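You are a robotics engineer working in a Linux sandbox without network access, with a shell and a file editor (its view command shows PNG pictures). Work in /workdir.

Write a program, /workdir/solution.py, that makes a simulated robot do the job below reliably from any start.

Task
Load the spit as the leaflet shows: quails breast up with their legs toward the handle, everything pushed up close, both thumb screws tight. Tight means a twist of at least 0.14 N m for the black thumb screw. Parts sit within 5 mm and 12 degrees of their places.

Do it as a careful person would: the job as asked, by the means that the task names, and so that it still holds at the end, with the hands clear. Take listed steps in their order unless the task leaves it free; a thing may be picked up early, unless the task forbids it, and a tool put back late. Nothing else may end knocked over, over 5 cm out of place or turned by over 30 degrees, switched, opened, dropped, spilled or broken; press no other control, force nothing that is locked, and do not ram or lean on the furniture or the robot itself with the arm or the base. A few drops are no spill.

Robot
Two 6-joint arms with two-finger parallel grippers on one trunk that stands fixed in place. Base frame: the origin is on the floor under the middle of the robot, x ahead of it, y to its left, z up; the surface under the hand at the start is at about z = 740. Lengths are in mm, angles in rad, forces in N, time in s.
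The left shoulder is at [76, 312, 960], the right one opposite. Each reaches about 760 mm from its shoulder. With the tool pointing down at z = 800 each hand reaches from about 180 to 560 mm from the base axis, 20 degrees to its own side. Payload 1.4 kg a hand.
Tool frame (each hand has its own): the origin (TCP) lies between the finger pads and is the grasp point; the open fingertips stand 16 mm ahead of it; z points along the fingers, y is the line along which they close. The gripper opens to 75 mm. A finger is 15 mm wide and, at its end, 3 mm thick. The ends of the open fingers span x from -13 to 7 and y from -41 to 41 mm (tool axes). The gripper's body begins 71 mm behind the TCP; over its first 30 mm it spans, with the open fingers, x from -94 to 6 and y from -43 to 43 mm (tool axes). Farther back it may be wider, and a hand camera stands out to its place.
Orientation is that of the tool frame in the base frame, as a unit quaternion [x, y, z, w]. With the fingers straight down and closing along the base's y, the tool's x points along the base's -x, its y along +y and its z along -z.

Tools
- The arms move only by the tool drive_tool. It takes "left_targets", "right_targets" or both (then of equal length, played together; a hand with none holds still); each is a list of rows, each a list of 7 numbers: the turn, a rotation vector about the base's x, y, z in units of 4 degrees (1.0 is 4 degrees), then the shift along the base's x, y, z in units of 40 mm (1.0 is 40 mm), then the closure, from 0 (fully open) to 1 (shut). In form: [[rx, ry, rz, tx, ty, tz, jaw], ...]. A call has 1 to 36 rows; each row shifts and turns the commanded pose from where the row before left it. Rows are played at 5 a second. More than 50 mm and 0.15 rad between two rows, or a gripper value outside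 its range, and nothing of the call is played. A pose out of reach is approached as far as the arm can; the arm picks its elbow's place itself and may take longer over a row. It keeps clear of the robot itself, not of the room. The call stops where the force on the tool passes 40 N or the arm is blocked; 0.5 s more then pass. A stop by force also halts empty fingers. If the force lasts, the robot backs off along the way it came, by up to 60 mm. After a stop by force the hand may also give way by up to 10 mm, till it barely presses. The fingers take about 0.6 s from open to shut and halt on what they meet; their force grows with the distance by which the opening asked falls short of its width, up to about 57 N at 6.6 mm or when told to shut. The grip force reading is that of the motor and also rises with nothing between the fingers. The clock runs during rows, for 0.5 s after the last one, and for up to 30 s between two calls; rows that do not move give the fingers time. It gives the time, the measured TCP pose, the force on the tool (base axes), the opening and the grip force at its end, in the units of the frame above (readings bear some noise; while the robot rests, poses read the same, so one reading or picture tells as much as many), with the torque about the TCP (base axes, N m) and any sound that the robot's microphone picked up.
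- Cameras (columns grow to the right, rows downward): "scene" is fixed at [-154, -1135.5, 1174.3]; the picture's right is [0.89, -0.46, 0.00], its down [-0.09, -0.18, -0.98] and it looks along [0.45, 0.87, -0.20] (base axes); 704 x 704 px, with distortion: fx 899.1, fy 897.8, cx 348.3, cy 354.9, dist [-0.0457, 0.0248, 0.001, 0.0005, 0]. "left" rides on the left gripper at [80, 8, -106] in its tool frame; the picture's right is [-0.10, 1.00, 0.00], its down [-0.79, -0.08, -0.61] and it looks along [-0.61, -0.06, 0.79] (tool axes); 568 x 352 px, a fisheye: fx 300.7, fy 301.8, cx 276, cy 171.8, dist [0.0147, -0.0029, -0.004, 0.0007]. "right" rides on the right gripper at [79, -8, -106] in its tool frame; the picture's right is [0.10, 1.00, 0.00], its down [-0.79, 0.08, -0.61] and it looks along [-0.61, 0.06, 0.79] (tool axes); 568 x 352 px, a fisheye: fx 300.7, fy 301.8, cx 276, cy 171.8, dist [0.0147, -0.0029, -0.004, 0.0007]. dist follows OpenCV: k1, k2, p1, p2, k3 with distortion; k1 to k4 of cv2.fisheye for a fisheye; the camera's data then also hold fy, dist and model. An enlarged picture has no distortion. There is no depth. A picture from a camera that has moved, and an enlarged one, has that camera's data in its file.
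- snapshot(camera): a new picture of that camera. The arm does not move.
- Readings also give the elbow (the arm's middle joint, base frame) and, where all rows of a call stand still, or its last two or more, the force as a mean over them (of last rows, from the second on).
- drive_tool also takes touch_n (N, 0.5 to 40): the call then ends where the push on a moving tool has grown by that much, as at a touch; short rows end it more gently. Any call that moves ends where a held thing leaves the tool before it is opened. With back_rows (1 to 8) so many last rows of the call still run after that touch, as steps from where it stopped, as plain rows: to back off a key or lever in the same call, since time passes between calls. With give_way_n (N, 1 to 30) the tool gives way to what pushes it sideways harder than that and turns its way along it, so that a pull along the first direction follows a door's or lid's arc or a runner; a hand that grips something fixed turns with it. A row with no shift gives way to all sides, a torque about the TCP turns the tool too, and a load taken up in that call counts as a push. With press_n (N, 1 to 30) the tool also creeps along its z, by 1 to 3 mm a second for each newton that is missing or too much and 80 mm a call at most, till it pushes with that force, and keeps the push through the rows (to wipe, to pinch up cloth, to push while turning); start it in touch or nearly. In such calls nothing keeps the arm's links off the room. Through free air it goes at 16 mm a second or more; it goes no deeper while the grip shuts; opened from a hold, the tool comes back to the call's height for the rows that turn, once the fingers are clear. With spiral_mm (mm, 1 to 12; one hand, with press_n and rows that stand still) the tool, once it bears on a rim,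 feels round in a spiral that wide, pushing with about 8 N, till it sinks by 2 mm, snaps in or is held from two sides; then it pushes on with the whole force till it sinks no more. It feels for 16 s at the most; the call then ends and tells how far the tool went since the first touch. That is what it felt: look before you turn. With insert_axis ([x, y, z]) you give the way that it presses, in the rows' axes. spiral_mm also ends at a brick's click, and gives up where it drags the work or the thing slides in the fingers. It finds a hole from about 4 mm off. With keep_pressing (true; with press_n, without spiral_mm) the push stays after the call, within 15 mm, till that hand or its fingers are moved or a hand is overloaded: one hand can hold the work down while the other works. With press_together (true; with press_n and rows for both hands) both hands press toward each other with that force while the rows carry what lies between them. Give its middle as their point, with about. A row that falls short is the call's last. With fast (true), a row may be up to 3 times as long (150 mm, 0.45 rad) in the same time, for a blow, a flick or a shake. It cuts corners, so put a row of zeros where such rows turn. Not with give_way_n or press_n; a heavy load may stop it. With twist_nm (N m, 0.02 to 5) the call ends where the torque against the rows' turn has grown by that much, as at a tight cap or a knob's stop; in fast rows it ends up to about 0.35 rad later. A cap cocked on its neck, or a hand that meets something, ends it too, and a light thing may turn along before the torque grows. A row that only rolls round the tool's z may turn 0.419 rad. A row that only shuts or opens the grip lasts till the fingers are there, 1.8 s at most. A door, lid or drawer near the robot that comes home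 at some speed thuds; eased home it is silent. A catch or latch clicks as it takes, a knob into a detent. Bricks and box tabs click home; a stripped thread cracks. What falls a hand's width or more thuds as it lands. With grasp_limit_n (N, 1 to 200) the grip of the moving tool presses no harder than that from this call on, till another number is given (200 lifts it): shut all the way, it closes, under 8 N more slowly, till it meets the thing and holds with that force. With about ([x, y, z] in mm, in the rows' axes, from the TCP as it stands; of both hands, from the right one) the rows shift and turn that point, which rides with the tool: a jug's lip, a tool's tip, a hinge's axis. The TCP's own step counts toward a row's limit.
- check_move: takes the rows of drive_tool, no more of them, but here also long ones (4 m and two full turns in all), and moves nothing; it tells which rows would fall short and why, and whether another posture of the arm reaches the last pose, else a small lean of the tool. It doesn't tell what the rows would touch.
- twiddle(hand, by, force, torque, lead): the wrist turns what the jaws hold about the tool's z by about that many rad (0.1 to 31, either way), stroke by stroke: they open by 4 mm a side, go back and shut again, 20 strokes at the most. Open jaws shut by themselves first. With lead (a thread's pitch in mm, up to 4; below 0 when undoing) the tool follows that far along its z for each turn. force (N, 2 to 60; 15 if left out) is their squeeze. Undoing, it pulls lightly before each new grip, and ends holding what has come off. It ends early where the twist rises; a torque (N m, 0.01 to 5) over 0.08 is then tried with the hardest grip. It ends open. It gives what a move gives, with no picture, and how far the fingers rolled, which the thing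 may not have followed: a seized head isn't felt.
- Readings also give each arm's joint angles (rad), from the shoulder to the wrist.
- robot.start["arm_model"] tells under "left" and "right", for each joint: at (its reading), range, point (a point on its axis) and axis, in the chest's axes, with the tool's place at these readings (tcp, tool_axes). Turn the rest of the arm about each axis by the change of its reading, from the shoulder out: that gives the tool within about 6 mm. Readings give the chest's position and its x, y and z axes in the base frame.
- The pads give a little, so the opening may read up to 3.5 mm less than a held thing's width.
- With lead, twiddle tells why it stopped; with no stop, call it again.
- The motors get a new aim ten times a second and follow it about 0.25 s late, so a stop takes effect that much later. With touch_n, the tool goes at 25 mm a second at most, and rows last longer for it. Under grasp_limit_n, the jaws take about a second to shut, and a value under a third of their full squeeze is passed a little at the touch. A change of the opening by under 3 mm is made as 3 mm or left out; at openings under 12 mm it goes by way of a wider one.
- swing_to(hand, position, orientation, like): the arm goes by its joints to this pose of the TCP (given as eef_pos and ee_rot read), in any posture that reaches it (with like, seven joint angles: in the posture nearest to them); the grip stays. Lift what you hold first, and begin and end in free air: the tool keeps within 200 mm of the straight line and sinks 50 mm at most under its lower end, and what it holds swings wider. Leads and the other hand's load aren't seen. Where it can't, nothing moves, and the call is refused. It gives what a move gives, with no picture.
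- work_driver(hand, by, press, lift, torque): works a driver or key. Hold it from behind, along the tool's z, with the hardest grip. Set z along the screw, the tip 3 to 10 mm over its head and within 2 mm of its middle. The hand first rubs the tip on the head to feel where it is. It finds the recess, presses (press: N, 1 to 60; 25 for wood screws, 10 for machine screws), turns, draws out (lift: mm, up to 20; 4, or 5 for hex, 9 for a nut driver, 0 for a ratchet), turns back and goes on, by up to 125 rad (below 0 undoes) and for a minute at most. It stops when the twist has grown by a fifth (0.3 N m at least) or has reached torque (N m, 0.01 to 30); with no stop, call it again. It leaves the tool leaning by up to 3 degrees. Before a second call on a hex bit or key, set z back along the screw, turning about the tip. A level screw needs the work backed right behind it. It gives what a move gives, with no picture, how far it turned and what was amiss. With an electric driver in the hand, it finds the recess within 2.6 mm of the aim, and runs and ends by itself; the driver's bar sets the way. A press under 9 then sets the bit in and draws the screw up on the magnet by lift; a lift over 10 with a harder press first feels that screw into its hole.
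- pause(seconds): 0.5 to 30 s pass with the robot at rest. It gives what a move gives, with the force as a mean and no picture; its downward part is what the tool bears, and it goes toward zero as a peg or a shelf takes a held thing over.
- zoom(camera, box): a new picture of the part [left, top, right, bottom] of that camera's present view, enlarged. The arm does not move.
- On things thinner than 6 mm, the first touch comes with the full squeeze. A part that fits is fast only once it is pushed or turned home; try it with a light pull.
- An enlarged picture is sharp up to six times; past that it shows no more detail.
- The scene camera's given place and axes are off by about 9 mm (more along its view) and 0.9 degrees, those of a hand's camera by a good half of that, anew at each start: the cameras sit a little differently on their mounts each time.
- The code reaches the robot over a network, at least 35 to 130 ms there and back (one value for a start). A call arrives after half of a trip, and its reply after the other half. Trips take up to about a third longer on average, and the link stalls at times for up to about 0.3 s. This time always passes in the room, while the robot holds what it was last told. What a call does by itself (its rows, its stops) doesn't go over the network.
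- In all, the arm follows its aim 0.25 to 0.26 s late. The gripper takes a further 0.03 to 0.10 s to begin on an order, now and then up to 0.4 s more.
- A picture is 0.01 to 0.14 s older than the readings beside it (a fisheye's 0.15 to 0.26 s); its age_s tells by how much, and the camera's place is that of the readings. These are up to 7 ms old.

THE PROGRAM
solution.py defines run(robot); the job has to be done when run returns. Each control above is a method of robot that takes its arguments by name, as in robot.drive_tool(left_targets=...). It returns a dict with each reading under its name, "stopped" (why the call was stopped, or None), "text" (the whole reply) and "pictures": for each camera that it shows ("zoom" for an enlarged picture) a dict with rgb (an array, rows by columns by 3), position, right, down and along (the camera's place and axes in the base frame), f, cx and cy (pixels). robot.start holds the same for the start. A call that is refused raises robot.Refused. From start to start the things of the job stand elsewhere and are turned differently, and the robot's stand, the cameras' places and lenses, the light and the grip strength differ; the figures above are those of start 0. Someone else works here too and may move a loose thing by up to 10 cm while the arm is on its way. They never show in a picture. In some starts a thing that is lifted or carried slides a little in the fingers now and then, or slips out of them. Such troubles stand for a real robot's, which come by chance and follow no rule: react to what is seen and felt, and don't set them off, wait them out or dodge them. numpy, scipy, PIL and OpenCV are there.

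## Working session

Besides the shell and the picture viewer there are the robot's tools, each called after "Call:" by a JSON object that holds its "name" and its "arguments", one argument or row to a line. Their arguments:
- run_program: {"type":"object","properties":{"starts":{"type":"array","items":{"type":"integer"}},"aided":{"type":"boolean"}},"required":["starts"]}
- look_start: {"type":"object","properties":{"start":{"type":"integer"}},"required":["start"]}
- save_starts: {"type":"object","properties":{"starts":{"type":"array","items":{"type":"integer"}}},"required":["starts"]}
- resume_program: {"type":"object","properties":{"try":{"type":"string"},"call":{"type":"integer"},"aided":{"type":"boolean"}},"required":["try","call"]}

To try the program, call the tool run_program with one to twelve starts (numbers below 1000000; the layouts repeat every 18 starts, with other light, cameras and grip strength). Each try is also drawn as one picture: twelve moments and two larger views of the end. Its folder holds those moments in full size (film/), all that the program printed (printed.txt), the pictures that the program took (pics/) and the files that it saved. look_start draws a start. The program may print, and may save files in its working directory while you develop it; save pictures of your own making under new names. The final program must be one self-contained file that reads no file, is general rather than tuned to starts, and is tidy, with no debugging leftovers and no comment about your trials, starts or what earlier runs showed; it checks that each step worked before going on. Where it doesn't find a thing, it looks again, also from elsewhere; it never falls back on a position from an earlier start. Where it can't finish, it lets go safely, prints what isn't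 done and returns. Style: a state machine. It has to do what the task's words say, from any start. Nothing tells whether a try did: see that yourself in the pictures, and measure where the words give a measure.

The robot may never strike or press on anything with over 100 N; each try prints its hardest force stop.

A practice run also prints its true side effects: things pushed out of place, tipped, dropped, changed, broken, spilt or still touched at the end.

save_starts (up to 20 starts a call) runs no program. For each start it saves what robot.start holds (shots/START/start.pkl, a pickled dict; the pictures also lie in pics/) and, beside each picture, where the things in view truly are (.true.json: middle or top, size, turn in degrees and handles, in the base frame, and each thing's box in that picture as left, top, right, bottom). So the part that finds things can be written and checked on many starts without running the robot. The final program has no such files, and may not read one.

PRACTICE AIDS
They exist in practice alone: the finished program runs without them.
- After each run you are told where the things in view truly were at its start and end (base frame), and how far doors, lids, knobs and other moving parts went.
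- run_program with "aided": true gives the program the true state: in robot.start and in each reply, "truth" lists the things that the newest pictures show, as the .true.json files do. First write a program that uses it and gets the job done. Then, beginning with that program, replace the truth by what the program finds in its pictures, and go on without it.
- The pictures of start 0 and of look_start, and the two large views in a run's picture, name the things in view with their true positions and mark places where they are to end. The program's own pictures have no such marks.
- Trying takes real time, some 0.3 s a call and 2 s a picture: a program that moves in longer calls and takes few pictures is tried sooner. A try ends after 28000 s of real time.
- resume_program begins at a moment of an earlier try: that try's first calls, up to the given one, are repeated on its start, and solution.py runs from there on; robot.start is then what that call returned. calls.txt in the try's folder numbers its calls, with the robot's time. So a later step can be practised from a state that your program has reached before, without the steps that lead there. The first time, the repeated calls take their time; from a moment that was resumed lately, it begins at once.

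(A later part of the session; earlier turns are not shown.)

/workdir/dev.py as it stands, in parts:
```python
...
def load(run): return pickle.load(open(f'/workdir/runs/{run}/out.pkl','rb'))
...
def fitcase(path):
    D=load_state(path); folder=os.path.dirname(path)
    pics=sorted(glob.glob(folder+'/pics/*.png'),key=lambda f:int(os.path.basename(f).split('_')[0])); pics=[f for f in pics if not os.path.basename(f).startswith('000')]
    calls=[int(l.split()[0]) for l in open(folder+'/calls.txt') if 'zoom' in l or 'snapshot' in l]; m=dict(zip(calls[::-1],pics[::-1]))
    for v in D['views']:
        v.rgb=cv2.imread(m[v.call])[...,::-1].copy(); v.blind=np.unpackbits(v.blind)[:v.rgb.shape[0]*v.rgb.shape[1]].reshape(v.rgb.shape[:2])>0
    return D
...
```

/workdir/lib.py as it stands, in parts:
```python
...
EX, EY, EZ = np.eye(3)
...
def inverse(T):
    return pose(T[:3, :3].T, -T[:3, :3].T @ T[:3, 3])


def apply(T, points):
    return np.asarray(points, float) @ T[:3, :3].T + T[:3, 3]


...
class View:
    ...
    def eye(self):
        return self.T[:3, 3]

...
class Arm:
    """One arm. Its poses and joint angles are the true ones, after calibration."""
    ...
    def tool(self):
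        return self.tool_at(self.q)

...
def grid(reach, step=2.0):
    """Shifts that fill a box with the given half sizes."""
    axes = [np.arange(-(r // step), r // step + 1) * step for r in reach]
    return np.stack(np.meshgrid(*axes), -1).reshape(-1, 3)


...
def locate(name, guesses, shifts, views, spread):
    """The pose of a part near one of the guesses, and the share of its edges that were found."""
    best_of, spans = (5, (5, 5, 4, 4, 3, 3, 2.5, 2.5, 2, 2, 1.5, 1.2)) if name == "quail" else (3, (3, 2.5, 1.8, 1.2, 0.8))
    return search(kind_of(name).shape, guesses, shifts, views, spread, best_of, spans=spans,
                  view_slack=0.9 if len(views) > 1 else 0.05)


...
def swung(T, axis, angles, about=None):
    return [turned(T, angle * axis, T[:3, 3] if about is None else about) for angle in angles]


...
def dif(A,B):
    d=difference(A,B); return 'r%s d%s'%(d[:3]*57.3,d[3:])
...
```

```bash
cd /workdir && for r in runs/047_* runs/048_*; do echo -n "$r: "; grep "check_hold quail" $r/log.txt | awk '{printf "%s ", $4}'; echo; done; ./S 048 1 330 900 170 | head -120
```

```text
runs/047_start10: 0.65 0.71 
runs/047_start11: 0.58 0.63 
runs/047_start14: 0.52 0.60 
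runs/047_start16: 0.56 0.55 0.57 0.57 0.62 0.69 
runs/047_start18: 0.67 0.62 
runs/047_start27: 0.70 0.66 0.52 0.67 0.62 0.67 
runs/047_start3: 0.60 0.64 0.61 0.68 0.65 0.67 
runs/047_start5: 0.67 0.67 0.72 0.72 0.47 0.38 
runs/047_start6: 0.68 0.77 
runs/047_start8: 0.58 0.63 0.60 0.69 0.66 0.71 
runs/048_start1: 0.58 0.67 0.68 0.37 0.39 0.42 0.40 
runs/048_start10: 0.67 0.66 0.44 0.33 0.56 0.68 0.65 0.68 0.73 0.74 
runs/048_start11: 0.64 0.65 0.63 0.61 0.60 0.64 
runs/048_start12: 0.56 0.52 0.57 0.47 0.51 0.58 
runs/048_start13: 0.55 0.47 0.43 0.46 0.52 0.38 
runs/048_start14: 0.32 0.59 0.70 0.52 0.51 0.74 0.68 
runs/048_start17: 
runs/048_start2: 0.63 0.58 0.73 0.66 0.72 0.71 
runs/048_start27: 0.62 0.64 0.68 0.68 0.61 0.67 
runs/048_start6: 0.64 0.69 0.77 0.75 0.74 0.78 0.81 0.70 0.68 0.65 
 338   identify 3 [283.7 24.9] 2 0.55 end fork [283.5 25.5 755.6] x[-14.2 -55.5 2.1] z[-55.5 14.2 1.2] TRUE [279, 11, 754] y-103 t90
 339 STATE clear end fork
 339 STATE fetch end fork
 345   observe end fork 0.81 [308.6 339.1 749.3] y83.7 r[0.0 -0.4 -0.5] d[0.9 0.3 -2.4] TRUE [316, 356, 756] y84 t0
 345   transfer left c0.8 [-0.2 0.7 16.1] x[-0.0 56.5 -9.7] z[1.2 -9.7 -56.5] to [575.0 45.0 753.4] x[55.5 0.0 14.2] z[-14.2 0.0 55.5] 3.3s
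 349   take end fork 0.66 [308.7 338.3 750.0] y83.6 r[-0.3 0.4 -0.1] d[-0.7 -0.2 -0.3] TRUE [316, 356, 756] y84 t0
 353   took left end fork 21.8 [-0.2 0.7 16.1] x[-0.0 56.5 -9.7] z[1.2 -9.7 -56.5]
 362   slide left 7.7/9.0 r[-0.1 -0.0 0.1] d[-0.2 0.3 0.0] 21.6
 362   let_go end fork [194.3 89.5 -69.7] x[0.0 55.5 14.2] z[-0.1 -14.2 55.5]
 372   observe end fork 0.70 [576.0 44.9 752.4] y3.5 r[0.4 -0.8 3.4] d[1.0 -0.3 1.4] TRUE [599, 45, 756] y3 t0
 372   transfer left c1.5 [-0.4 6.0 10.6] x[-0.0 44.5 -36.1] z[3.5 -36.1 -44.4] to [575.0 10.0 751.0] x[57.3 0.0 0.0] z[0.0 0.0 57.3] 4.1s
 376   take end fork 0.71 [575.1 45.6 750.6] y3.0 r[0.2 0.3 -0.5] d[-0.9 0.7 -0.9] TRUE [599, 45, 756] y3 t0
 382   took left end fork 21.8 [-0.4 6.0 10.6] x[-0.0 44.5 -36.1] z[3.5 -36.1 -44.4]
 391   slide left 8.3/9.0 r[-0.0 0.2 0.1] d[0.2 0.3 0.0] 21.8
 391   let_go end fork [229.2 89.8 -72.6] x[0.0 57.3 -0.2] z[-0.1 0.2 57.3]
 402   observe end fork 0.78 [575.8 10.3 750.5] y2.5 r[-0.0 -0.2 2.4] d[1.3 -0.2 -0.5] TRUE [597, 10, 756] y3 t0
 407   take end fork 0.71 [576.8 9.9 749.8] y-0.0 r[-0.1 0.1 -2.5] d[1.0 -0.5 -1.0] TRUE [597, 10, 756] y3 t0
 412   took right end fork 21.4 [0.0 -22.0 14.9] x[0.0 -35.6 -44.9] z[0.0 44.9 -35.6]
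 415   check_hold end fork 0.60 [573.9 10.2 766.2] y0.3 r[-0.9 0.0 0.1] d[0.0 1.1 -1.0] TRUE [594, 9, 771] y1 t1
 416 STATE mount end fork
 420   check_hold end fork 0.81 [484.1 -226.4 820.1] y-90.3 r[0.3 -0.8 -0.5] d[0.1 1.2 0.1] TRUE [483, -244, 825] y-89 t0
 430   slide right 24.0/32.0 r[-0.2 -0.3 -0.9] d[3.2 -0.1 0.0] 21.4
 437   slide right 26.4/17.0 r[1.3 -0.2 0.9] d[1.6 -1.3 -0.1] 21.6
 444   slide right 14.7/16.0 r[-0.0 -0.6 -0.6] d[3.2 -1.6 0.5] 21.6
 444 STATE advance end fork
 450   slide right 356.9/356.0 r[0.2 0.3 0.3] d[-0.7 -0.0 -2.8] 21.6
 450   let_go end fork [59.6 -0.8 -2.9] x[57.3 0.3 -0.2] z[0.2 0.3 57.3]
 453 STATE push end fork
 453   best_reach left [17.7 -13.7 19.0] x[-0.0 -49.1 -29.5] z[-12.5 28.7 -48.0] from 67 to 26 goal 26 0.0s
 465   slide left 36.5/41.3 r[-0.6 -0.5 0.1] d[0.7 -0.7 1.3] 0.0
 467 STATE inspect end fork
 474   on rod bearing [11.7 0.1 -0.2] x[-57.3 -0.3 0.0] z[0.0 -0.7 57.3] roll -1 TRUE [491, 228, 819] y90 t0
 474   on rod end fork [34.0 0.0 -0.2] x[57.3 -0.0 -0.2] z[0.2 1.4 57.3] roll -1 TRUE [490, 187, 824] y-90 t0
 475 STATE clear quail
 475 STATE fetch quail
 483   observe quail 0.82 [345.0 -264.8 766.5] y-98.3 r[0.6 0.4 -0.2] d[0.5 1.7 1.7] TRUE [347, -263, 771] y-98 t0
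 483   observe quail 0.25 [348.3 -255.2 766.9] y80.7 r[-0.0 -0.0 -1.0] d[10.0 -1.8 0.4] TRUE [347, -263, 771] y-98 t0
 486   take quail 0.73 [346.2 -264.0 766.1] y-98.1 r[0.4 0.2 0.2] d[-1.0 1.0 -0.4] TRUE [347, -263, 771] y-98 t0
 490   took right quail 54.2 [-4.0 0.0 7.0] x[-57.3 0.0 0.0] z[0.0 0.0 -57.3]
 493   check_hold quail 0.58 [340.6 -265.3 784.2] y-97.0 r[-0.6 -0.8 1.1] d[0.9 -0.3 -1.4] TRUE [341, -263, 790] y-98 t1
 494 STATE mount quail
 498   check_hold quail 0.67 [487.5 -264.2 823.2] y-90.8 r[0.5 -0.3 -0.8] d[0.9 -0.0 -1.5] TRUE [489, -262, 830] y-91 t1
 503   slide right 30.9/32.0 r[-0.2 0.1 0.1] d[-0.5 -0.0 -0.7] 53.8
 507   slide right 51.0/52.0 r[-0.3 0.4 0.1] d[-1.6 -0.0 -2.1] 53.8
 507 STATE advance quail
 508   slide right 64.2/64.0 r[0.1 0.2 0.3] d[-0.9 -0.0 -1.7] 53.8
 511   sight [349.2 -2.7 -1.2] x[57.3 0.1 0.2] z[-0.2 -0.6 57.3] roll 1
 514   let_go quail [350.5 0.5 -1.4] x[57.3 -0.1 0.1] z[-0.1 0.4 57.3]
 515     before TRUE [491, -109, 825] y-90 t2 rod [484.9 239.3 822.4] [485.6 -111.2 822.4]
 520     after TRUE [491, -109, 824] y-90 t0
 521 STATE inspect quail
 527   on rod quail [350.5 0.8 -2.6] x[57.3 0.3 0.1] z[-0.1 -1.0 57.3] roll 1 TRUE [491, -109, 824] y-90 t0
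 528 STATE change_hands quail
 528   best_reach left [4.0 -2.3 6.0] x[-57.3 0.0 0.0] z[0.0 43.0 -37.8] from 351 to 87 goal 87 0.7s
 532   take quail 0.65 [487.1 -106.8 818.3] y-89.4 r[-0.0 0.1 0.2] d[-4.4 0.7 -1.4] TRUE [491, -109, 824] y-90 t0
 537   took left quail 55.7 [4.0 -2.2 6.0] x[-57.3 0.3 0.1] z[0.2 42.4 -38.6]
 539   sight [348.2 3.8 -1.3] x[57.3 1.2 0.1] z[-0.1 2.2 57.3] roll -2
 540 STATE advance quail
 546   slide left 212.0/213.1 r[-0.2 -0.1 -0.1] d[1.0 0.0 0.5] 55.7
 549   sight [138.5 1.8 -1.2] x[57.3 -0.7 -0.3] z[0.3 0.4 57.3] roll -0
 554   slide left 21.4/22.0 r[-0.3 -0.4 -0.1] d[0.6 0.0 0.9] 55.7
 560   slide left 19.9/26.7 r[-0.8 0.1 -0.6] d[0.2 -0.0 0.3] 55.7
 564   let_go quail [93.1 0.2 -1.0] x[57.3 -0.5 0.7] z[-0.7 -0.3 57.3]
 565     before TRUE [491, 147, 825] y-89 t3 rod [484.9 239.3 822.4] [485.1 146.3 822.4]
 570     after TRUE [491, 147, 824] y-89 t0
 571 STATE inspect quail
 578   on rod end fork [37.1 -0.0 0.0] x[57.3 0.4 0.4] z[-0.4 -1.6 57.3] roll 2 TRUE [491, 187, 824] y-90 t0
 578   on rod quail [94.3 -0.0 -1.4] x[57.3 1.4 -0.3] z[0.3 0.2 57.3] roll -0 TRUE [491, 147, 824] y-89 t0
 579 STATE clear double fork
 579 STATE fetch double fork
 585   observe double fork 0.66 [381.4 34.8 751.6] y-36.4 r[0.1 -0.8 -0.7] d[0.7 0.1 0.5] TRUE [385, 35, 751] y143 t0
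 590   take double fork 0.76 [381.7 35.2 750.6] y-36.7 r[-0.0 0.3 -0.3] d[-0.1 0.5 -0.7] TRUE [385, 35, 751] y143 t0
 595   took right double fork 13.2 [0.0 -13.9 19.3] x[0.0 -49.1 -29.5] z[0.0 29.5 -49.1]
 598   check_hold double fork 0.76 [377.2 31.4 768.1] y-36.7 r[0.1 -0.0 -0.0] d[-0.7 0.6 -0.6] TRUE [381, 31, 768] y143 t1
 599 STATE mount double fork
 603   check_hold double fork 0.59 [486.0 -223.6 820.9] y-89.6 r[0.7 -0.1 0.1] d[0.0 0.1 -0.3] TRUE [488, -224, 821] y91 t1
 611   slide right 31.1/32.0 r[0.1 0.1 0.2] d[0.7 -0.5 -1.0] 13.2
 615   slide right 12.5/12.0 r[0.5 -0.2 0.1] d[1.2 -0.4 0.1] 13.2
 615 STATE advance double fork
 619   slide right 236.9/236.9 r[0.5 0.5 0.2] d[0.2 0.0 -2.7] 13.2
 622   slide right 18.1/19.0 r[-0.2 0.5 0.0] d[0.1 0.0 -0.4] 13.2
 622   let_go double fork [156.2 0.0 -0.5] x[57.3 -0.9 1.0] z[-1.0 0.5 57.3]
 625 STATE push double fork
 625   best_reach left [13.7 -13.7 19.0] x[-0.0 -49.1 -29.5] z[-12.5 28.7 -48.0] from 165 to 138 goal 138 0.0s
 637   slide left 26.4/26.8 r[-0.5 -0.5 0.3] d[1.0 -2.3 1.5] 0.0
 639 STATE inspect double fork
 646   on rod quail [92.7 0.4 -2.1] x[57.3 1.1 0.1] z[-0.1 -1.3 57.3] roll 1 TRUE [491, 147, 824] y-89 t0
 646   on rod double fork [145.9 -0.1 -0.2] x[57.1 -4.4 -0.3] z[0.2 -1.1 57.3] roll 1 TRUE [490, 92, 819] y86 t0
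 647 STATE clear quail
 647 STATE fetch quail
 655   observe quail 0.81 [337.8 -390.3 767.1] y-90.1 r[0.1 -0.5 0.4] d[0.3 1.2 1.7] TRUE [340, -388, 771] y-90 t0
 655   observe quail 0.37 [336.6 -377.7 770.3] y97.6 r[0.0 -0.2 7.7] d[12.6 1.2 3.4] TRUE [340, -388, 771] y-90 t0
 658   take quail 0.72 [340.3 -390.6 767.2] y-90.4 r[0.0 0.4 -0.3] d[0.3 2.6 0.1] TRUE [340, -388, 771] y-90 t0
 664   took right quail 54.2 [-4.0 0.0 7.0] x[-57.3 0.0 0.0] z[0.0 0.0 -57.3]
 667   check_hold quail 0.68 [335.8 -389.6 784.5] y-89.8 r[-0.7 -0.5 0.6] d[1.2 -0.6 -3.0] TRUE [337, -387, 790] y-90 t1
 668 STATE mount quail
 669 !! drive_tool {'stopped': 'stopped in row 8 (right hand): the held thing left the tool'}
 670 TROUBLE Missing the quail has slipped out of the right hand ['mount', 'thread', 'go', 'travel', 'followed', 'follow']
 670 STATE recover quail
 684   observe quail 0.19 [478.0 -291.6 755.3] y-77.6 r[0.1 0.1 11.8] d[-6.1 6.7 -6.2] TRUE [480, -322, 767] y-91 t106
 684   observe quail 0.24 [483.3 -322.3 758.9] y104.5 r[0.4 7.0 1.4] d[-0.1 -0.7 6.7] TRUE [480, -322, 767] y-91 t106
 684 TROUBLE Missing the quail is not where it was 'recover', 'observe']
 699   identify 5 [478.0 -326.0] 1 0.56 quail [472.0 -322.4 769.6] x[-0.7 -56.3 10.8] z[55.3 -3.5 -14.7] TRUE [480, -322, 767] y-91 t106
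 700 STATE clear quail
 706   observe quail 0.52 [472.0 -322.9 772.5] y-90.7 r[-0.1 0.3 -1.2] d[1.0 -2.7 -0.6] TRUE [480, -322, 767] y-91 t106
 706   observe quail 0.29 [475.8 -313.5 766.4] y91.1 r[-1.5 1.4 -1.3] d[10.6 -2.8 4.6] TRUE [480, -322, 767] y-91 t106
 706   transfer right c1.4 [-3.3 -6.8 4.6] x[-57.0 -6.1 -0.8] z[-6.2 56.5 7.3] to [365.0 10.0 767.0] x[-26.6 50.7 0.0] z[-50.7 -26.6 0.0] 2.1s
 710   take quail 0.53 [473.3 -320.5 770.5] y-90.7 r[0.2 -0.2 0.6] d[-2.8 1.0 1.5] TRUE [480, -322, 767] y-91 t106
 715   took right quail 48.5 [-3.3 -6.8 4.6] x[-57.0 -6.1 -0.8] z[-6.2 56.5 7.3]
 717 !! drive_tool {'stopped': 'stopped in row 8 (right hand): the held thing left the tool'}
 718 TROUBLE Missing the quail has slipped out of the right hand ['clear', 'transfer', 'put_down', 'go', 'travel', 'followed', 'follow']
 718 STATE recover quail
 732   observe quail 0.16 [469.6 -280.0 765.6] y-86.1 r[0.3 17.5 -0.6] d[7.4 1.4 6.9] TRUE [477, -311, 767] y-89 t106
 732   observe quail 0.19 [479.7 -280.3 762.6] y70.5 r[1.5 -0.2 0.6] d[2.7 -2.3 3.7] TRUE [477, -311, 767] y-89 t106
 732 TROUBLE Missing the quail is not where it was 'recover', 'observe']
 747   identify 5 [472.0 -296.0] 1 0.52 quail [469.1 -311.1 769.6] x[0.7 -56.4 10.4] z[55.4 -2.0 -14.5] TRUE [477, -311, 767] y-89 t106
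 748 STATE clear quail
 754   observe quail 0.58 [469.6 -310.8 770.3] y-89.0 r[-1.6 -0.2 -0.3] d[-0.1 -0.8 0.3] TRUE [477, -311, 767] y-89 t106
 754   observe quail 0.27 [467.1 -300.1 769.7] y86.3 r[-1.1 -4.5 1.2] d[10.7 0.8 -2.6] TRUE [477, -311, 767] y-89 t106
 754   transfer right c1.4 [-3.4 -6.8 4.5] x[-57.1 -4.9 -0.7] z[-5.0 56.4 8.5] to [365.0 10.0 767.0] x[-28.2 49.9 0.0] z[-49.9 -28.2 0.0] 1.6s
```

```bash
cd /workdir && ./S 048 1 755 3000 190 "settle\|!!" | head -120; for s in 13 14 10; do echo; grep "check_hold quail" runs/048_start$s/log.txt | cut -c1-170; done
```

```text
 758   take quail 0.49 [470.0 -312.4 770.2] y-88.8 r[0.4 -0.4 0.6] d[1.5 0.2 0.5] TRUE [477, -311, 767] y-89 t106
 762   took right quail 48.5 [-3.4 -6.8 4.5] x[-57.1 -4.9 -0.7] z[-5.0 56.4 8.5]
 771   slide right 6.6/9.0 r[-0.3 0.0 -0.0] d[-0.4 -0.7 0.0] 48.5
 771   let_go quail [229.8 -120.8 -55.0] x[-50.0 -28.0 -0.2] z[28.0 -50.0 0.2]
 781   observe quail 0.30 [363.3 0.3 763.4] y108.9 r[-5.4 10.6 -0.7] d[-6.8 3.6 4.9] TRUE [358, -4, 767] y121 t106
 781   observe quail 0.27 [363.2 -7.5 757.2] y-79.8 r[-3.7 -1.2 -7.2] d[3.2 2.6 -3.7] TRUE [358, -4, 767] y121 t106
 781 TROUBLE Missing the quail is not where it was 'clear', 'transfer', 'observe']
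 781 TROUBLE Missing the quail is not where it was put 'clear', 'transfer']
 782 STATE recover quail
 791   observe quail 0.31 [358.8 0.0 770.8] y118.4 r[-0.9 1.0 0.9] d[-4.8 -3.8 9.0] TRUE [358, -4, 767] y121 t106
 791   observe quail 0.22 [365.9 -2.1 768.9] y-62.6 r[0.0 -9.5 -0.0] d[6.1 -3.2 -1.8] TRUE [358, -4, 767] y121 t106
 791 TROUBLE Missing the quail is not where it was 'recover', 'observe']
 806   identify 5 [354.0 22.0] 1 0.54 quail [357.9 -1.7 769.2] x[-28.4 48.8 10.1] z[-49.2 -25.7 -14.0] TRUE [358, -4, 767] y121 t106
 806   identify 3 [398.0 -90.0] 1 0.00 quail [376.6 -115.9 745.4] x[-2.1 -57.3 -0.1] z[-0.1 -0.1 57.3] TRUE [355, -137, 771] y-89 t0
 806   identify 3 [396.0 -122.0] 1 0.00 quail [369.4 -111.5 752.7] x[12.6 55.9 -0.7] z[55.6 -12.5 6.0] TRUE [355, -137, 771] y-89 t0
 806   identify 3 [368.0 -78.0] 1 0.00 quail [363.8 -95.5 753.7] x[33.4 46.6 0.4] z[-0.3 -0.2 57.3] TRUE [355, -137, 771] y-89 t0
 817   identify 3 [357.9 -1.7] 1 0.38 quail [359.6 -2.1 773.6] x[-29.8 48.9 3.4] z[-48.6 -29.0 -8.8] TRUE [358, -4, 767] y121 t106
 818 STATE clear quail
 818 STATE fetch quail
 825   observe quail 0.74 [351.8 -138.3 764.7] y-89.5 r[-0.5 -0.6 0.4] d[-0.2 1.5 -0.7] TRUE [355, -137, 771] y-89 t0
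 825   observe quail 0.33 [354.9 -131.4 767.7] y83.2 r[0.3 0.2 -7.3] d[6.9 -3.2 3.0] TRUE [355, -137, 771] y-89 t0
 828   take quail 0.86 [352.2 -137.0 765.0] y-89.4 r[0.7 -0.1 0.1] d[-1.3 0.5 0.3] TRUE [355, -137, 771] y-89 t0
 831   took right quail 54.0 [-4.0 0.0 7.0] x[57.3 0.0 0.0] z[0.0 0.0 -57.3]
 834   check_hold quail 0.37 [354.4 -132.4 787.3] y-102.2 r[0.1 0.6 -12.9] d[-4.3 3.5 0.3] TRUE [355, -129, 771] y-90 t1
 835 STATE mount quail
 839   check_hold quail 0.39 [480.4 -260.2 820.7] y-89.0 r[-0.4 -0.3 0.7] d[-0.4 -3.9 -0.5] TRUE [485, -262, 803] y-78 t19
 843   slide right 31.6/32.0 r[0.2 0.0 -0.3] d[-0.1 -0.0 -1.4] 51.8
 846 TROUBLE Missing the quail has slipped out of the right hand ['mount', 'thread', 'slide', 'followed', 'follow']
 846 STATE recover quail
 857 TROUBLE Missing the quail is not seen on the rod ['_run_code', '<module>', 'recover', 'seek_on_rod', 'measure_on_rod']
 863 TROUBLE Missing the quail is not seen on the rod ['_run_code', '<module>', 'recover', 'seek_on_rod', 'measure_on_rod']
 869 TROUBLE Missing the quail is not seen on the rod ['_run_code', '<module>', 'recover', 'seek_on_rod', 'measure_on_rod']
 876 TROUBLE Missing the quail is not seen on the rod ['_run_code', '<module>', 'recover', 'seek_on_rod', 'measure_on_rod']
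 876 TROUBLE Missing the quail is not on the rod 'recover', 'seek_on_rod']
 892   identify 5 [500.0 -218.0] 1 0.73 quail [499.6 -220.1 761.6] x[12.8 -55.9 -0.2] z[-0.8 -0.4 57.3] TRUE [503, -219, 767] y-77 t0
 893 STATE clear quail
 899   observe quail 0.64 [500.5 -218.6 760.9] y-76.4 r[-0.6 0.1 0.7] d[-1.3 1.2 -0.7] TRUE [503, -219, 767] y-77 t0
 899   observe quail 0.28 [495.6 -208.0 756.7] y102.8 r[0.5 -0.3 -0.8] d[11.4 2.3 -4.3] TRUE [503, -219, 767] y-77 t0
 899   transfer right c0.6 [-3.0 -0.1 7.7] x[-56.7 -0.1 8.0] z[-8.0 4.8 -56.5] to [575.0 -165.0 761.5] x[-0.0 -57.3 0.0] z[0.0 0.0 57.3] 1.0s
 903   take quail 0.73 [501.3 -220.4 761.7] y-76.3 r[0.4 -0.0 0.1] d[1.9 0.3 0.8] TRUE [503, -219, 767] y-77 t0
 907   took right quail 53.3 [-3.0 -0.1 7.7] x[-56.7 -0.1 8.0] z[-8.0 4.8 -56.5]
 915   slide right 7.5/9.0 r[0.2 -0.0 -0.1] d[0.4 0.0 0.0] 53.0
 915   let_go quail [404.5 89.7 -61.4] x[57.3 -0.2 -0.1] z[0.1 -0.0 57.3]
 926   observe quail 0.71 [574.2 -165.4 762.3] y-93.4 r[0.2 -0.5 -3.3] d[0.6 -1.9 0.8] TRUE [578, -164, 767] y-93 t0
 926   observe quail 0.26 [572.4 -159.0 760.2] y78.2 r[-0.5 -0.2 -8.5] d[6.4 2.2 -2.0] TRUE [578, -164, 767] y-93 t0
 927 STATE clear quail
 927 STATE fetch quail
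 933   observe quail 0.73 [574.1 -164.1 762.3] y-93.0 r[0.1 0.3 0.3] d[-1.3 -0.2 0.0] TRUE [578, -164, 767] y-93 t0
 933   observe quail 0.26 [573.9 -160.9 761.1] y94.2 r[0.3 0.2 7.2] d[3.2 0.3 -1.2] TRUE [578, -164, 767] y-93 t0
 937   take quail 0.69 [576.9 -163.9 762.5] y-92.8 r[0.3 0.1 0.2] d[-0.3 2.8 0.1] TRUE [578, -164, 767] y-93 t0
 942   took right quail 52.1 [-4.0 0.0 7.0] x[-57.3 0.0 0.0] z[0.0 0.0 -57.3]
 945   check_hold quail 0.42 [577.0 -160.6 790.5] y-90.5 r[0.5 -0.4 2.3] d[-3.6 -1.6 -0.5] TRUE [581, -165, 791] y-93 t1
 946 STATE mount quail
 950   check_hold quail 0.40 [483.4 -261.3 816.5] y-89.3 r[0.8 -0.2 0.4] d[-0.2 -0.2 -0.0] TRUE [487, -266, 817] y-93 t3
 955   slide right 32.1/32.0 r[-0.0 -0.2 0.3] d[0.0 -0.0 1.6] 51.4
 957   slide right 50.8/52.0 r[-0.1 0.1 -0.0] d[-0.4 -0.0 0.7] 51.4
 957 STATE advance quail
 958   slide right 48.2/48.0 r[-0.1 -0.2 0.2] d[-0.2 -0.0 2.5] 51.4
 961   sight [372.5 0.6 -1.2] x[57.2 -2.9 0.5] z[-0.5 1.0 57.3] roll -1
 963   let_go quail [371.5 0.3 -1.0] x[57.3 0.2 0.2] z[-0.2 0.5 57.3]
 964     before TRUE [491, -131, 825] y-90 t3 rod [484.9 239.3 822.4] [485.7 -132.2 822.4]
 969     after TRUE [491, -131, 824] y-90 t0
 970 STATE inspect quail
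 977   on rod quail [371.8 1.1 -2.8] x[57.3 0.2 -0.2] z[0.2 -1.3 57.3] roll 1 TRUE [491, -131, 824] y-90 t0
 978 STATE change_hands quail
 978   best_reach right [-4.0 -3.7 13.2] x[57.3 -0.0 0.0] z[0.0 23.4 -52.3] from 372 to 195 goal 195 0.5s
 981   take quail 0.75 [486.4 -134.0 818.4] y-90.8 r[-0.1 -0.2 -1.1] d[1.6 -0.4 -1.2] TRUE [491, -131, 824] y-90 t0
 984   took right quail 55.9 [-4.0 -3.5 13.3] x[57.3 -0.2 0.2] z[0.3 22.1 -52.8]
 986   sight [369.4 3.2 -1.2] x[57.2 -3.0 -0.2] z[0.1 -0.9 57.3] roll 1
 987 STATE advance quail
 989   slide right 127.0/126.4 r[0.3 -0.3 -0.3] d[1.3 0.0 -0.2] 54.2
 992   sight [246.0 1.8 -1.1] x[57.0 -5.7 0.2] z[-0.6 -4.1 57.1] roll 4
 996   let_go quail [244.2 0.2 0.1] x[57.3 0.1 -0.1] z[0.1 -0.1 57.3]
 997     before TRUE [491, -5, 825] y-90 t2 rod [484.9 239.3 822.4] [485.4 -4.9 822.4]
1002     after TRUE [491, -5, 824] y-90 t0
1003 STATE inspect quail
1011   on rod double fork [146.5 -0.2 -0.0] x[57.1 -4.4 -0.1] z[-0.1 -2.1 57.3] roll 2 TRUE [490, 92, 819] y86 t0
1011   on rod quail [242.8 0.5 -2.4] x[57.3 -0.2 0.3] z[-0.3 -0.0 57.3] roll 0 TRUE [491, -5, 824] y-90 t0
1012 STATE change_hands quail
1012   best_reach left [-4.0 -3.7 13.2] x[-57.3 0.0 0.0] z[0.0 23.4 -52.3] from 243 to 195 goal 195 0.2s
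1015   take quail 0.63 [487.1 -1.8 819.7] y-89.5 r[0.2 0.0 0.5] d[-1.7 1.2 -0.3] TRUE [491, -5, 824] y-90 t0
1021   took left quail 55.7 [-3.9 -3.7 13.2] x[-57.3 -0.2 0.3] z[-0.3 23.4 -52.3]
1023   sight [240.4 1.6 -2.5] x[57.3 0.4 0.0] z[-0.0 -0.3 57.3] roll 0
1024 STATE advance quail
1027   sight [242.7 -0.3 -1.2] x[57.3 -2.1 -0.0] z[-0.0 -1.2 57.3] roll 1
1033   slide left 22.2/22.0 r[0.5 0.3 0.1] d[0.1 0.0 1.2] 54.7
1040   slide left 21.9/26.1 r[-0.2 -0.2 -0.4] d[0.0 -1.0 0.6] 54.5
1042   let_go quail [198.7 0.4 -1.7] x[57.3 -0.4 0.3] z[-0.3 -0.3 57.3]
1043     before TRUE [489, 39, 825] y-95 t3 rod [484.9 239.3 822.4] [485.3 40.7 822.4]
1048     after TRUE [489, 39, 824] y-95 t0
1049 STATE inspect quail
1055   on rod double fork [147.6 0.1 0.0] x[57.3 -0.7 -0.1] z[0.1 -0.6 57.3] roll 1 TRUE [490, 93, 819] y90 t0
1055   on rod quail [200.9 -1.4 -2.1] x[57.1 -4.4 0.1] z[-0.1 -0.8 57.3] roll 1 TRUE [489, 39, 824] y-95 t0
1056 STATE clear double fork
1056 STATE fetch double fork
1062   observe double fork 0.75 [449.3 172.4 750.4] y142.2 r[0.1 -0.2 0.2] d[-1.2 -0.8 -1.2] TRUE [453, 172, 751] y-38 t0
1062   transfer right c3.0 [3.7 5.1 14.9] x[-54.6 -14.0 10.4] z[-5.5 -18.7 -53.9] to [435.0 -305.0 751.0] x[-0.0 -57.3 0.0] z[0.0 0.0 57.3] 2.8s
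1069   take double fork 0.82 [448.2 169.6 750.3] y142.5 r[0.2 0.2 0.4] d[-0.8 2.9 -0.5] TRUE [453, 172, 751] y-38 t0
1075   took right double fork 31.2 [3.7 5.1 14.9] x[-54.6 -14.0 10.4] z[-5.5 -18.7 -53.9]
1082   slide right 0.6/9.0 r[-0.1 -0.1 -0.0] d[1.0 -0.5 0.0] 27.4
1082   let_go double fork [544.7 -50.1 -65.0] x[57.3 -0.2 0.1] z[-0.1 -0.1 57.3]
1092   observe double fork 0.68 [431.8 -302.6 753.8] y-73.5 r[0.7 0.2 16.5] d[-3.0 -4.0 2.8] TRUE [433, -302, 751] y107 t0
1096   take double fork 0.79 [430.3 -300.2 751.2] y-70.4 r[-0.5 0.8 3.1] d[-2.7 -0.9 -0.9] TRUE [433, -302, 751] y107 t0
1102   took right double fork 13.2 [0.0 -13.9 19.3] x[0.0 -49.1 -29.5] z[0.0 29.5 -49.1]
1105   check_hold double fork 0.71 [425.1 -300.5 772.1] y-69.6 r[-0.9 -2.1 0.8] d[0.3 0.4 1.3] TRUE [428, -300, 771] y109 t2
1106 STATE mount double fork
1110   check_hold double fork 0.56 [485.5 -221.9 821.6] y-89.6 r[0.8 0.3 0.3] d[-0.4 0.1 0.1] TRUE [489, -222, 820] y89 t0
1116   slide right 31.9/32.0 r[-0.0 -0.1 0.0] d[0.4 0.0 0.5] 13.2
1117   slide right 12.3/12.0 r[0.2 -0.1 0.2] d[0.2 0.0 -0.1] 13.2
1117 STATE advance double fork
1119   slide right 130.3/130.1 r[0.0 0.3 0.1] d[-0.8 -0.0 -0.2] 13.2
1125   slide right 22.2/19.0 r[0.3 0.1 -0.0] d[-0.6 -0.2 -0.7] 13.2
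1125   let_go double fork [258.7 -0.6 -0.7] x[57.1 5.0 0.5] z[-0.5 0.1 57.3]
1128 STATE push double fork
1128   best_reach right [13.7 -13.7 19.0] x[-0.0 -49.1 -29.5] z[-12.5 28.7 -48.0] from 267 to 246 goal 246 0.1s
1141   slide right 20.4/20.8 r[-0.7 1.1 -0.2] d[-3.9 -3.2 -2.8] 0.0
1143 STATE inspect double fork
1150   on rod quail [199.7 0.3 -2.2] x[57.3 -1.3 -0.1] z[0.1 -1.6 57.3] roll 2 TRUE [491, 39, 824] y-92 t0
1150   on rod double fork [251.6 0.0 -0.1] x[57.3 -2.1 0.2] z[-0.2 0.5 57.3] roll -0 TRUE [490, -15, 819] y88 t0
1151 STATE clear quail

 757   check_hold quail 0.55 [447.5 -115.0 784.3] y-101.6 r[0.9 2.3 -6.6] d[-0.7 1.5 0.3] TRUE [449, -111, 788] y-101 t1
 762   check_hold quail 0.47 [590.7 -166.6 819.4] y-90.2 r[0.6 -1.0 -0.0] d[-0.5 0.2 -1.3] TRUE [592, -162, 827] y-90 t2
1001   check_hold quail 0.43 [448.2 -237.9 783.1] y-89.7 r[-0.5 2.6 -4.1] d[2.4 2.4 -0.2] TRUE [448, -235, 787] y-91 t4
1006   check_hold quail 0.46 [586.0 -168.4 815.6] y-91.8 r[-1.0 -0.5 -1.5] d[1.5 0.4 -0.8] TRUE [586, -164, 821] y-93 t3
1208   check_hold quail 0.52 [446.7 8.1 781.6] y-88.8 r[0.4 0.2 -3.2] d[2.7 0.5 0.4] TRUE [447, 16, 785] y-92 t1
1213   check_hold quail 0.38 [586.2 -166.5 816.1] y-93.3 r[0.6 2.7 -3.3] d[0.6 -1.4 -1.2] TRUE [588, -159, 823] y-94 t1

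 517   check_hold quail 0.32 [454.4 -307.1 784.0] y-76.7 r[1.0 -1.0 0.2] d[-3.0 4.6 -1.3] TRUE [452, -310, 772] y-86 t9
 555   check_hold quail 0.59 [413.2 -194.0 781.8] y-70.7 r[1.7 -1.9 -3.0] d[0.6 1.4 -0.8] TRUE [412, -193, 787] y-71 t0
 562   check_hold quail 0.70 [585.4 -260.9 814.6] y-90.8 r[0.3 0.5 -0.3] d[0.2 -0.1 -1.1] TRUE [586, -259, 822] y-91 t3
 810   check_hold quail 0.52 [491.4 -431.3 783.8] y-75.3 r[0.3 0.4 -6.2] d[2.0 2.1 -0.6] TRUE [491, -430, 789] y-75 t1
 815   check_hold quail 0.51 [586.6 -262.8 814.8] y-92.6 r[0.4 -1.2 -2.1] d[-0.0 0.4 -1.0] TRUE [586, -261, 820] y-92 t3
 990   check_hold quail 0.74 [452.2 -311.2 780.3] y-86.2 r[1.1 -1.3 -1.8] d[-1.6 1.8 -3.5] TRUE [452, -312, 788] y-86 t1
 995   check_hold quail 0.68 [586.6 -261.1 815.3] y-90.2 r[0.3 1.0 0.2] d[-1.0 0.7 -1.4] TRUE [587, -262, 825] y-91 t2

 407   check_hold quail 0.67 [367.4 -385.6 782.0] y-88.3 r[0.2 -1.6 1.4] d[2.4 1.2 -1.0] TRUE [372, -384, 788] y-89 t1
 412   check_hold quail 0.66 [535.9 -264.5 820.3] y-90.7 r[0.5 -0.5 -0.4] d[1.0 0.3 -0.9] TRUE [539, -261, 827] y-91 t1
 425   check_hold quail 0.44 [536.0 -260.0 819.4] y-90.9 r[0.6 1.0 -0.6] d[-2.3 2.0 -0.9] TRUE [540, -260, 826] y-90 t9
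 438   check_hold quail 0.33 [535.7 -266.3 819.9] y-95.7 r[-0.7 1.0 -5.2] d[3.3 0.1 -0.1] TRUE [541, -265, 825] y-90 t14
 482   check_hold quail 0.56 [372.2 -261.8 785.0] y-96.6 r[0.4 -0.6 1.3] d[2.4 0.9 -1.7] TRUE [375, -261, 791] y-97 t1
 487   check_hold quail 0.68 [535.5 -263.6 820.8] y-90.2 r[0.3 -0.3 -0.2] d[0.8 -0.4 -1.5] TRUE [539, -260, 828] y-90 t1
 701   check_hold quail 0.65 [376.5 -136.4 782.7] y-87.8 r[0.0 -1.4 0.9] d[2.8 -1.2 -2.6] TRUE [379, -136, 789] y-87 t1
 706   check_hold quail 0.68 [534.9 -263.8 819.1] y-90.2 r[0.3 -0.3 -0.2] d[0.7 0.2 -0.7] TRUE [538, -261, 826] y-90 t1
 903   check_hold quail 0.73 [361.7 -382.0 780.4] y-88.2 r[-1.4 -0.0 0.9] d[-0.9 -0.7 -1.5] TRUE [369, -383, 788] y-88 t1
 908   check_hold quail 0.74 [534.9 -261.8 819.7] y-89.7 r[0.3 0.9 0.3] d[0.2 -0.1 -1.1] TRUE [541, -261, 829] y-90 t1
```

```bash
cd /workdir && ./S 048 1 1151 3000 190 "settle\|!!" | head -50
```

```text
1151 STATE clear quail
1151 STATE fetch quail
1159   observe quail 0.48 [358.4 -0.4 769.7] y117.4 r[-4.4 4.2 -1.1] d[1.8 3.9 0.8] TRUE [358, -4, 767] y121 t106
1159   observe quail 0.27 [362.0 -12.0 768.8] y-69.8 r[5.3 -6.8 2.6] d[12.0 0.6 2.0] TRUE [358, -4, 767] y121 t106
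1159   transfer right c3.0 [-7.8 -13.1 10.0] x[-55.2 14.3 -5.3] z[15.2 51.8 -19.2] to [575.0 -165.0 762.2] x[49.6 -28.7 0.0] z[15.0 25.9 48.8] 1.8s
1163   take quail 0.44 [355.5 -2.7 768.4] y122.2 r[0.2 -4.8 -0.7] d[-0.8 0.4 3.8] TRUE [358, -4, 767] y121 t106
1169   took right quail 50.6 [-7.8 -13.1 10.0] x[-55.2 14.3 -5.3] z[15.2 51.8 -19.2]
1178   slide right -2.9/9.0 r[0.2 -0.6 -0.1] d[2.5 0.1 0.0] 44.2
1178   let_go quail [404.4 91.9 -50.1] x[28.8 49.5 0.4] z[-25.7 14.6 49.1]
1189   observe quail 0.24 [583.0 -152.2 766.7] y-29.2 r[-0.2 -0.0 1.0] d[-2.0 13.5 5.2] TRUE [584, -145, 770] y-24 t62
1189   observe quail 0.20 [573.1 -151.6 778.9] y151.3 r[-1.2 -6.5 -1.2] d[6.3 2.4 1.2] TRUE [584, -145, 770] y-24 t62
1189 TROUBLE Missing the quail is not where it was 'fetch', 'transfer', 'observe']
1189 TROUBLE Missing the quail is not where it was put 'fetch', 'transfer']
1190 STATE recover quail
1199   observe quail 0.25 [584.1 -151.4 766.3] y-30.2 r[0.2 0.0 0.0] d[-1.5 14.7 4.8] TRUE [584, -145, 770] y-24 t62
1199   observe quail 0.25 [575.5 -144.3 773.5] y150.4 r[-0.5 -0.4 -1.5] d[6.4 0.7 -1.2] TRUE [584, -145, 770] y-24 t62
1199 TROUBLE Missing the quail is not where it was 'recover', 'observe']
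1214   identify 3 [510.0 -126.0] 1 0.21 quail [501.0 -121.6 777.6] x[4.7 -57.1 -1.2] z[56.5 4.8 -8.4] TRUE [584, -145, 770] y-24 t62
1214   identify 3 [510.0 -148.0] 1 0.23 quail [541.2 -134.0 759.8] x[-55.2 15.5 0.4] z[15.5 55.1 3.5] TRUE [584, -145, 770] y-24 t62
1214   identify 3 [510.0 -170.0] 1 0.19 quail [500.5 -153.8 776.3] x[2.1 -57.3 0.2] z[57.3 2.1 -1.1] TRUE [584, -145, 770] y-24 t62
1223   identify 3 [548.0 -164.0] 1 0.28 quail [578.6 -152.9 768.7] x[52.2 -23.1 5.4] z[23.1 52.4 1.6] TRUE [584, -145, 770] y-24 t62
1232   identify 3 [582.0 -142.0] 1 0.29 quail [580.2 -143.6 775.0] x[50.0 -27.9 0.5] z[-0.2 -1.4 -57.3] TRUE [584, -145, 770] y-24 t62
1241   identify 3 [598.0 -182.0] 1 0.34 quail [583.6 -145.6 764.0] x[48.6 -30.3 0.9] z[-1.1 0.1 57.3] TRUE [584, -145, 770] y-24 t62
1250   identify 3 [622.0 -150.0] 1 0.26 quail [583.8 -144.9 757.6] x[44.4 -36.2 -0.1] z[-0.1 -0.2 57.3] TRUE [584, -145, 770] y-24 t62
1259   identify 3 [546.0 -140.0] 1 0.29 quail [551.1 -119.4 765.2] x[-38.8 42.1 -0.3] z[-0.1 0.4 57.3] TRUE [584, -145, 770] y-24 t62
1268   identify 3 [512.0 -104.0] 1 0.17 quail [538.5 -115.1 768.3] x[-29.1 49.3 2.0] z[49.4 29.0 1.6] TRUE [584, -145, 770] y-24 t62
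1277   identify 3 [510.0 -148.0] 1 0.24 quail [539.4 -142.5 774.8] x[-57.1 5.0 1.0] z[5.0 57.0 2.5] TRUE [584, -145, 770] y-24 t62
1278 STATE search quail
1370   identify 7 [592.0 -134.0] 1 0.47 quail [577.6 -152.5 770.1] x[51.1 -25.8 -2.0] z[25.2 48.7 16.7] TRUE [584, -145, 770] y-24 t62
1370   identify 3 [516.0 274.0] 1 0.00 quail [501.2 288.8 753.9] x[27.5 50.3 -0.1] z[0.1 0.1 57.3] TRUE [491, 147, 824] y-90 t0
1370   identify 3 [508.0 140.0] 1 0.58 quail [525.0 122.4 781.2] x[17.2 -54.6 0.8] z[-0.2 -0.9 -57.3] TRUE [491, 147, 824] y-90 t0
1381   identify 3 [525.0 122.4] 1 0.23 quail [495.5 147.8 777.9] x[-2.0 57.3 -0.0] z[-57.2 -2.0 -1.9] TRUE [491, 147, 824] y-90 t0
1391   identify 3 [577.6 -152.5] 1 0.36 quail [581.2 -149.9 766.5] x[52.0 -24.0 -1.5] z[23.9 51.2 9.6] TRUE [584, -145, 770] y-24 t62
1400   identify 3 [570.0 -100.0] 1 0.24 quail [575.9 -108.1 786.9] x[34.5 45.8 0.3] z[-2.7 2.3 -57.2] TRUE [584, -145, 770] y-24 t62
1409   identify 3 [294.0 -358.0] 1 0.23 quail [308.9 -344.8 756.4] x[-16.0 -55.0 -1.3] z[54.6 -15.8 -7.4] TRUE [584, -145, 770] y-24 t62
1419   identify 3 [530.0 194.0] 1 0.00 quail [514.7 217.4 757.7] x[-3.8 -57.2 -0.7] z[-56.9 3.7 5.2] TRUE [491, 147, 824] y-90 t0
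1426 TROUBLE Missing the quail is not seen on the rod ['_run_code', '<module>', 'search', 'seek_on_rod', 'measure_on_rod']
1432 TROUBLE Missing the quail is not seen on the rod ['_run_code', '<module>', 'search', 'seek_on_rod', 'measure_on_rod']
1438 TROUBLE Missing the quail is not seen on the rod ['_run_code', '<module>', 'search', 'seek_on_rod', 'measure_on_rod']
1444 TROUBLE Missing the quail is not seen on the rod ['_run_code', '<module>', 'search', 'seek_on_rod', 'measure_on_rod']
1444 TROUBLE Missing the quail is not on the rod 'search', 'seek_on_rod']
1445 STATE recover quail
1445 STATE search quail
1537   identify 7 [592.0 -136.0] 1 0.56 quail [577.6 -151.1 770.2] x[52.4 -22.9 -3.4] z[21.7 45.8 26.7] TRUE [584, -145, 770] y-24 t62
1537   identify 3 [516.0 276.0] 1 0.00 quail [502.4 276.3 746.4] x[26.8 50.7 -0.1] z[-0.0 0.1 57.3] TRUE [491, 147, 824] y-90 t0
1537   identify 3 [504.0 140.0] 1 0.49 quail [533.0 132.3 765.5] x[5.2 -57.0 1.5] z[-57.1 -5.2 -0.0] TRUE [491, 147, 824] y-90 t0
1549   identify 3 [577.6 -151.1] 1 0.32 quail [582.8 -151.1 772.1] x[53.1 -21.5 0.8] z[21.5 53.1 -2.2] TRUE [584, -145, 770] y-24 t62
1559   identify 3 [533.0 132.3] 1 0.18 quail [500.6 124.0 767.1] x[4.8 -57.1 0.0] z[0.1 0.0 57.3] TRUE [491, 147, 824] y-90 t0
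1569   identify 3 [574.0 -100.0] 1 0.25 quail [584.6 -110.1 782.0] x[37.7 43.1 1.0] z[-1.6 2.7 -57.2] TRUE [584, -145, 770] y-24 t62
1578   identify 3 [344.0 -78.0] 1 0.24 quail [348.1 -92.0 759.9] x[56.6 8.6 1.5] z[-8.7 56.3 6.2] TRUE [491, 39, 824] y-92 t0
```

```bash
cd /workdir && cat > t47.py <<'E'
from dev import *
start=pickle.load(open('shots/0/start.pkl','rb'))
class R: pass
rb=R(); rb.start=start; arm=Arm(rb,'right',-1)
for f in sorted(glob.glob('runs/048_start%s/f*_check_hold_qu.pkl'%sys.argv[1])):
    D=fitcase(f); v=D['views'][0]; tool=v.T@inverse(arm.mount); tips=apply(tool,(0,0,8)); T0=D['guesses'][0]
    t0=time.time()
    g=[b for a in swung(T0,tool[:3,1],np.arange(-2,3)*.16,tips) for b in swung(a,tool[:3,2],(0,-.12,.12),tips)]
    T,fd=locate('quail',g,(grid([12,4,14])+10*EZ)@tool[:3,:3].T,[v],(0.08,0.08,0.08,3,3,3))
    print(f[9:24],'%.2f -> %.2f'%(D['f'],fd),dif(inverse(T0)@T,np.eye(4)),T[:3,3],D['truth'],'%.1fs'%(time.time()-t0))
E
(timeout 500 python3 t47.py '1' ; timeout 200 python3 t47.py '1[04]') > o1.txt & timeout 500 python3 t47.py '1[23]' > o2.txt; wait; cat o1.txt o2.txt
```

```text
start1/f0493_ch 0.58 -> 0.58 r[-1.  -0.7  1. ] d[ 0.9 -0.2 -1.3] [ 340.6 -265.2  784.3] TRUE [341, -263, 790] y-98 t1 0.4s
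start1/f0498_ch 0.67 -> 0.69 r[ 0.9 -0.4 -0.7] d[ 1.  -0.  -1.6] [ 487.5 -264.2  823.1] TRUE [489, -262, 830] y-91 t1 0.3s
start1/f0667_ch 0.68 -> 0.42 r[ -0.3 -16.9  -0.5] d[-3.4 -0.3 -6.6] [ 336.1 -385.   780.9] TRUE [337, -387, 790] y-90 t1 0.3s
start1/f0834_ch 0.37 -> 0.44 r[ -1.4 -17.5  -5.4] d[ 5.  -3.6 -1.7] [ 347.4 -141.8  785.2] TRUE [355, -129, 771] y-90 t1 0.3s
start1/f0839_ch 0.39 -> 0.44 r[-6.9 16.7  6.6] d[-6.2 -1.7  2.7] [ 482.6 -254.4  824. ] TRUE [485, -262, 803] y-78 t19 0.3s
start1/f0945_ch 0.42 -> 0.46 r[ 1.8 -0.5 -1.2] d[  3.5  -0.4 -10.8] [ 578.1 -167.9  780.2] TRUE [581, -165, 791] y-93 t1 0.3s
start1/f0950_ch 0.40 -> 0.39 r[ 1.5 -0.1  0.6] d[-0.1 -0.2 -0. ] [ 483.3 -261.4  816.4] TRUE [487, -266, 817] y-93 t3 0.3s
start10/f0407_c 0.67 -> 0.69 r[ 0.3 -1.8  1.3] d[ 2.6  1.3 -1.1] [ 367.4 -385.8  781.9] TRUE [372, -384, 788] y-89 t1 0.4s
start10/f0412_c 0.66 -> 0.67 r[ 0.6 -0.6 -0.4] d[ 1.   0.3 -0.9] [ 535.9 -264.5  820.3] TRUE [539, -261, 827] y-91 t1 0.3s
start10/f0425_c 0.44 -> 0.65 r[1.2 5.7 0. ] d[ 0.1  2.2 -1.9] [ 536.2 -262.5  818.4] TRUE [540, -260, 826] y-90 t9 0.3s
start10/f0438_c 0.33 -> 0.67 r[-0.1 12.9  0.1] d[ 3.1  2.4 -2.3] [ 538.1 -266.1  817.7] TRUE [541, -265, 825] y-90 t14 0.3s
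start10/f0482_c 0.56 -> 0.65 r[ 0.6 -2.   1.4] d[ 3.3  0.7 -2.9] [ 371.9 -262.7  783.8] TRUE [375, -261, 791] y-97 t1 0.3s
start10/f0487_c 0.68 -> 0.69 r[ 0.4 -0.3 -0.1] d[ 0.6 -0.4 -1.3] [ 535.5 -263.3  821. ] TRUE [539, -260, 828] y-90 t1 0.3s
start10/f0701_c 0.65 -> 0.69 r[ 0.3 -2.   0.7] d[ 3.5 -1.  -3.4] [ 376.8 -137.2  781.9] TRUE [379, -136, 789] y-87 t1 0.3s
start10/f0706_c 0.68 -> 0.68 r[ 0.5 -0.3 -0.1] d[ 0.7  0.2 -0.7] [ 534.9 -263.8  819.1] TRUE [538, -261, 826] y-90 t1 0.3s
start10/f0903_c 0.73 -> 0.75 r[-1.2  0.5  0.7] d[-1.2 -0.7 -2.1] [ 361.7 -381.7  779.8] TRUE [369, -383, 788] y-88 t1 0.3s
start10/f0908_c 0.74 -> 0.75 r[0.5 0.1 0.2] d[-0.1 -0.1 -1. ] [ 534.9 -261.4  819.8] TRUE [541, -261, 829] y-90 t1 0.3s
start14/f0517_c 0.32 -> 0.37 r[ -2.  -16.9  -3.6] d[-5.2  4.2 -2.1] [ 453.5 -305.   783.2] TRUE [452, -310, 772] y-86 t9 0.3s
start14/f0555_c 0.59 -> 0.60 r[ 3.  -1.3 -2.7] d[ 0.3  1.5 -0.2] [ 413.2 -193.6  782.4] TRUE [412, -193, 787] y-71 t0 0.3s
start14/f0562_c 0.70 -> 0.67 r[-0.1  0.6 -0.4] d[-0.1 -0.2 -0.8] [ 585.3 -260.6  815. ] TRUE [586, -259, 822] y-91 t3 0.3s
start14/f0810_c 0.52 -> 0.70 r[ 2.2 -1.3 -5.6] d[ 2.9  2.  -2.3] [ 491.6 -432.2  782.1] TRUE [491, -430, 789] y-75 t1 0.4s
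start14/f0815_c 0.51 -> 0.53 r[ 1.7 -2.  -1.7] d[ 0.3  0.3 -1.5] [ 586.5 -263.1  814.2] TRUE [586, -261, 820] y-92 t3 0.3s
start14/f0990_c 0.74 -> 0.59 r[  2.  -19.5  -4.2] d[-0.9  0.1  4.4] [ 450.7 -312.1  788.3] TRUE [452, -312, 788] y-86 t1 0.3s
start14/f0995_c 0.68 -> 0.66 r[0.5 1.2 0.3] d[-1.1  0.7 -1.4] [ 586.6 -261.   815.3] TRUE [587, -262, 825] y-91 t2 0.3s
start12/f0442_c 0.56 -> 0.67 r[-0.1 -4.6 -9.8] d[-2.4  2.9 -4. ] [ 442.  -272.9  779.6] TRUE [442, -272, 787] y-96 t1 0.4s
start12/f0447_c 0.52 -> 0.71 r[ 3.1 -6.2 -3.7] d[ 1.1  3.  -4.1] [ 639.4 -162.6  812.1] TRUE [638, -163, 820] y-91 t3 0.3s
start12/f0830_c 0.57 -> 0.67 r[ 1.7 -1.4 -1.3] d[ 0.3  4.2 -3.8] [ 443.  -150.8  775.9] TRUE [442, -149, 784] y-97 t1 0.3s
start12/f0835_c 0.47 -> 0.45 r[ -0.  -17.1  -7.8] d[ 0.9 -0.7 -0.9] [ 635.5 -162.1  815.9] TRUE [636, -162, 821] y-90 t3 0.3s
start12/f1282_c 0.51 -> 0.46 r[-2.1 -6.8 -9.8] d[-3.2  0.2  0.2] [ 429.6 -439.2  784.2] TRUE [432, -442, 787] y-99 t2 0.3s
start12/f1287_c 0.58 -> 0.65 r[ 0.4 -5.7 -4. ] d[ 0.8  2.7 -3.3] [ 641.4 -165.9  814.8] TRUE [640, -166, 823] y-92 t1 0.3s
start13/f0757_c 0.55 -> 0.65 r[ 0.3 -3.4 -5.7] d[-2.7  1.4 -4.8] [ 447.3 -113.1  779.2] TRUE [449, -111, 788] y-101 t1 0.3s
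start13/f0762_c 0.47 -> 0.62 r[ -0.6 -16.6  -4.4] d[-2.7 -2.7  0.5] [ 587.9 -164.4  821.2] TRUE [592, -162, 827] y-90 t2 0.3s
start13/f1001_c 0.43 -> 0.41 r[ 0.7 -7.  -9. ] d[-1.9  2.4 -2.4] [ 447.8 -233.6  780.8] TRUE [448, -235, 787] y-91 t4 0.3s
start13/f1006_c 0.46 -> 0.57 r[ 1.3 -2.1 -1.5] d[ 2.7  1.2 -2.9] [ 586.7 -169.7  813.5] TRUE [586, -164, 821] y-93 t3 0.3s
start13/f1208_c 0.52 -> 0.65 r[ 2.4  0.3 -6.9] d[-1.6 -0.3 -2.4] [445.5  12.3 778.8] TRUE [447, 16, 785] y-92 t1 0.3s
start13/f1213_c 0.38 -> 0.52 r[ -1.2 -13.5 -10.4] d[-5.4 -5.   0.8] [ 582.6 -160.5  818.2] TRUE [588, -159, 823] y-94 t1 0.3s
```

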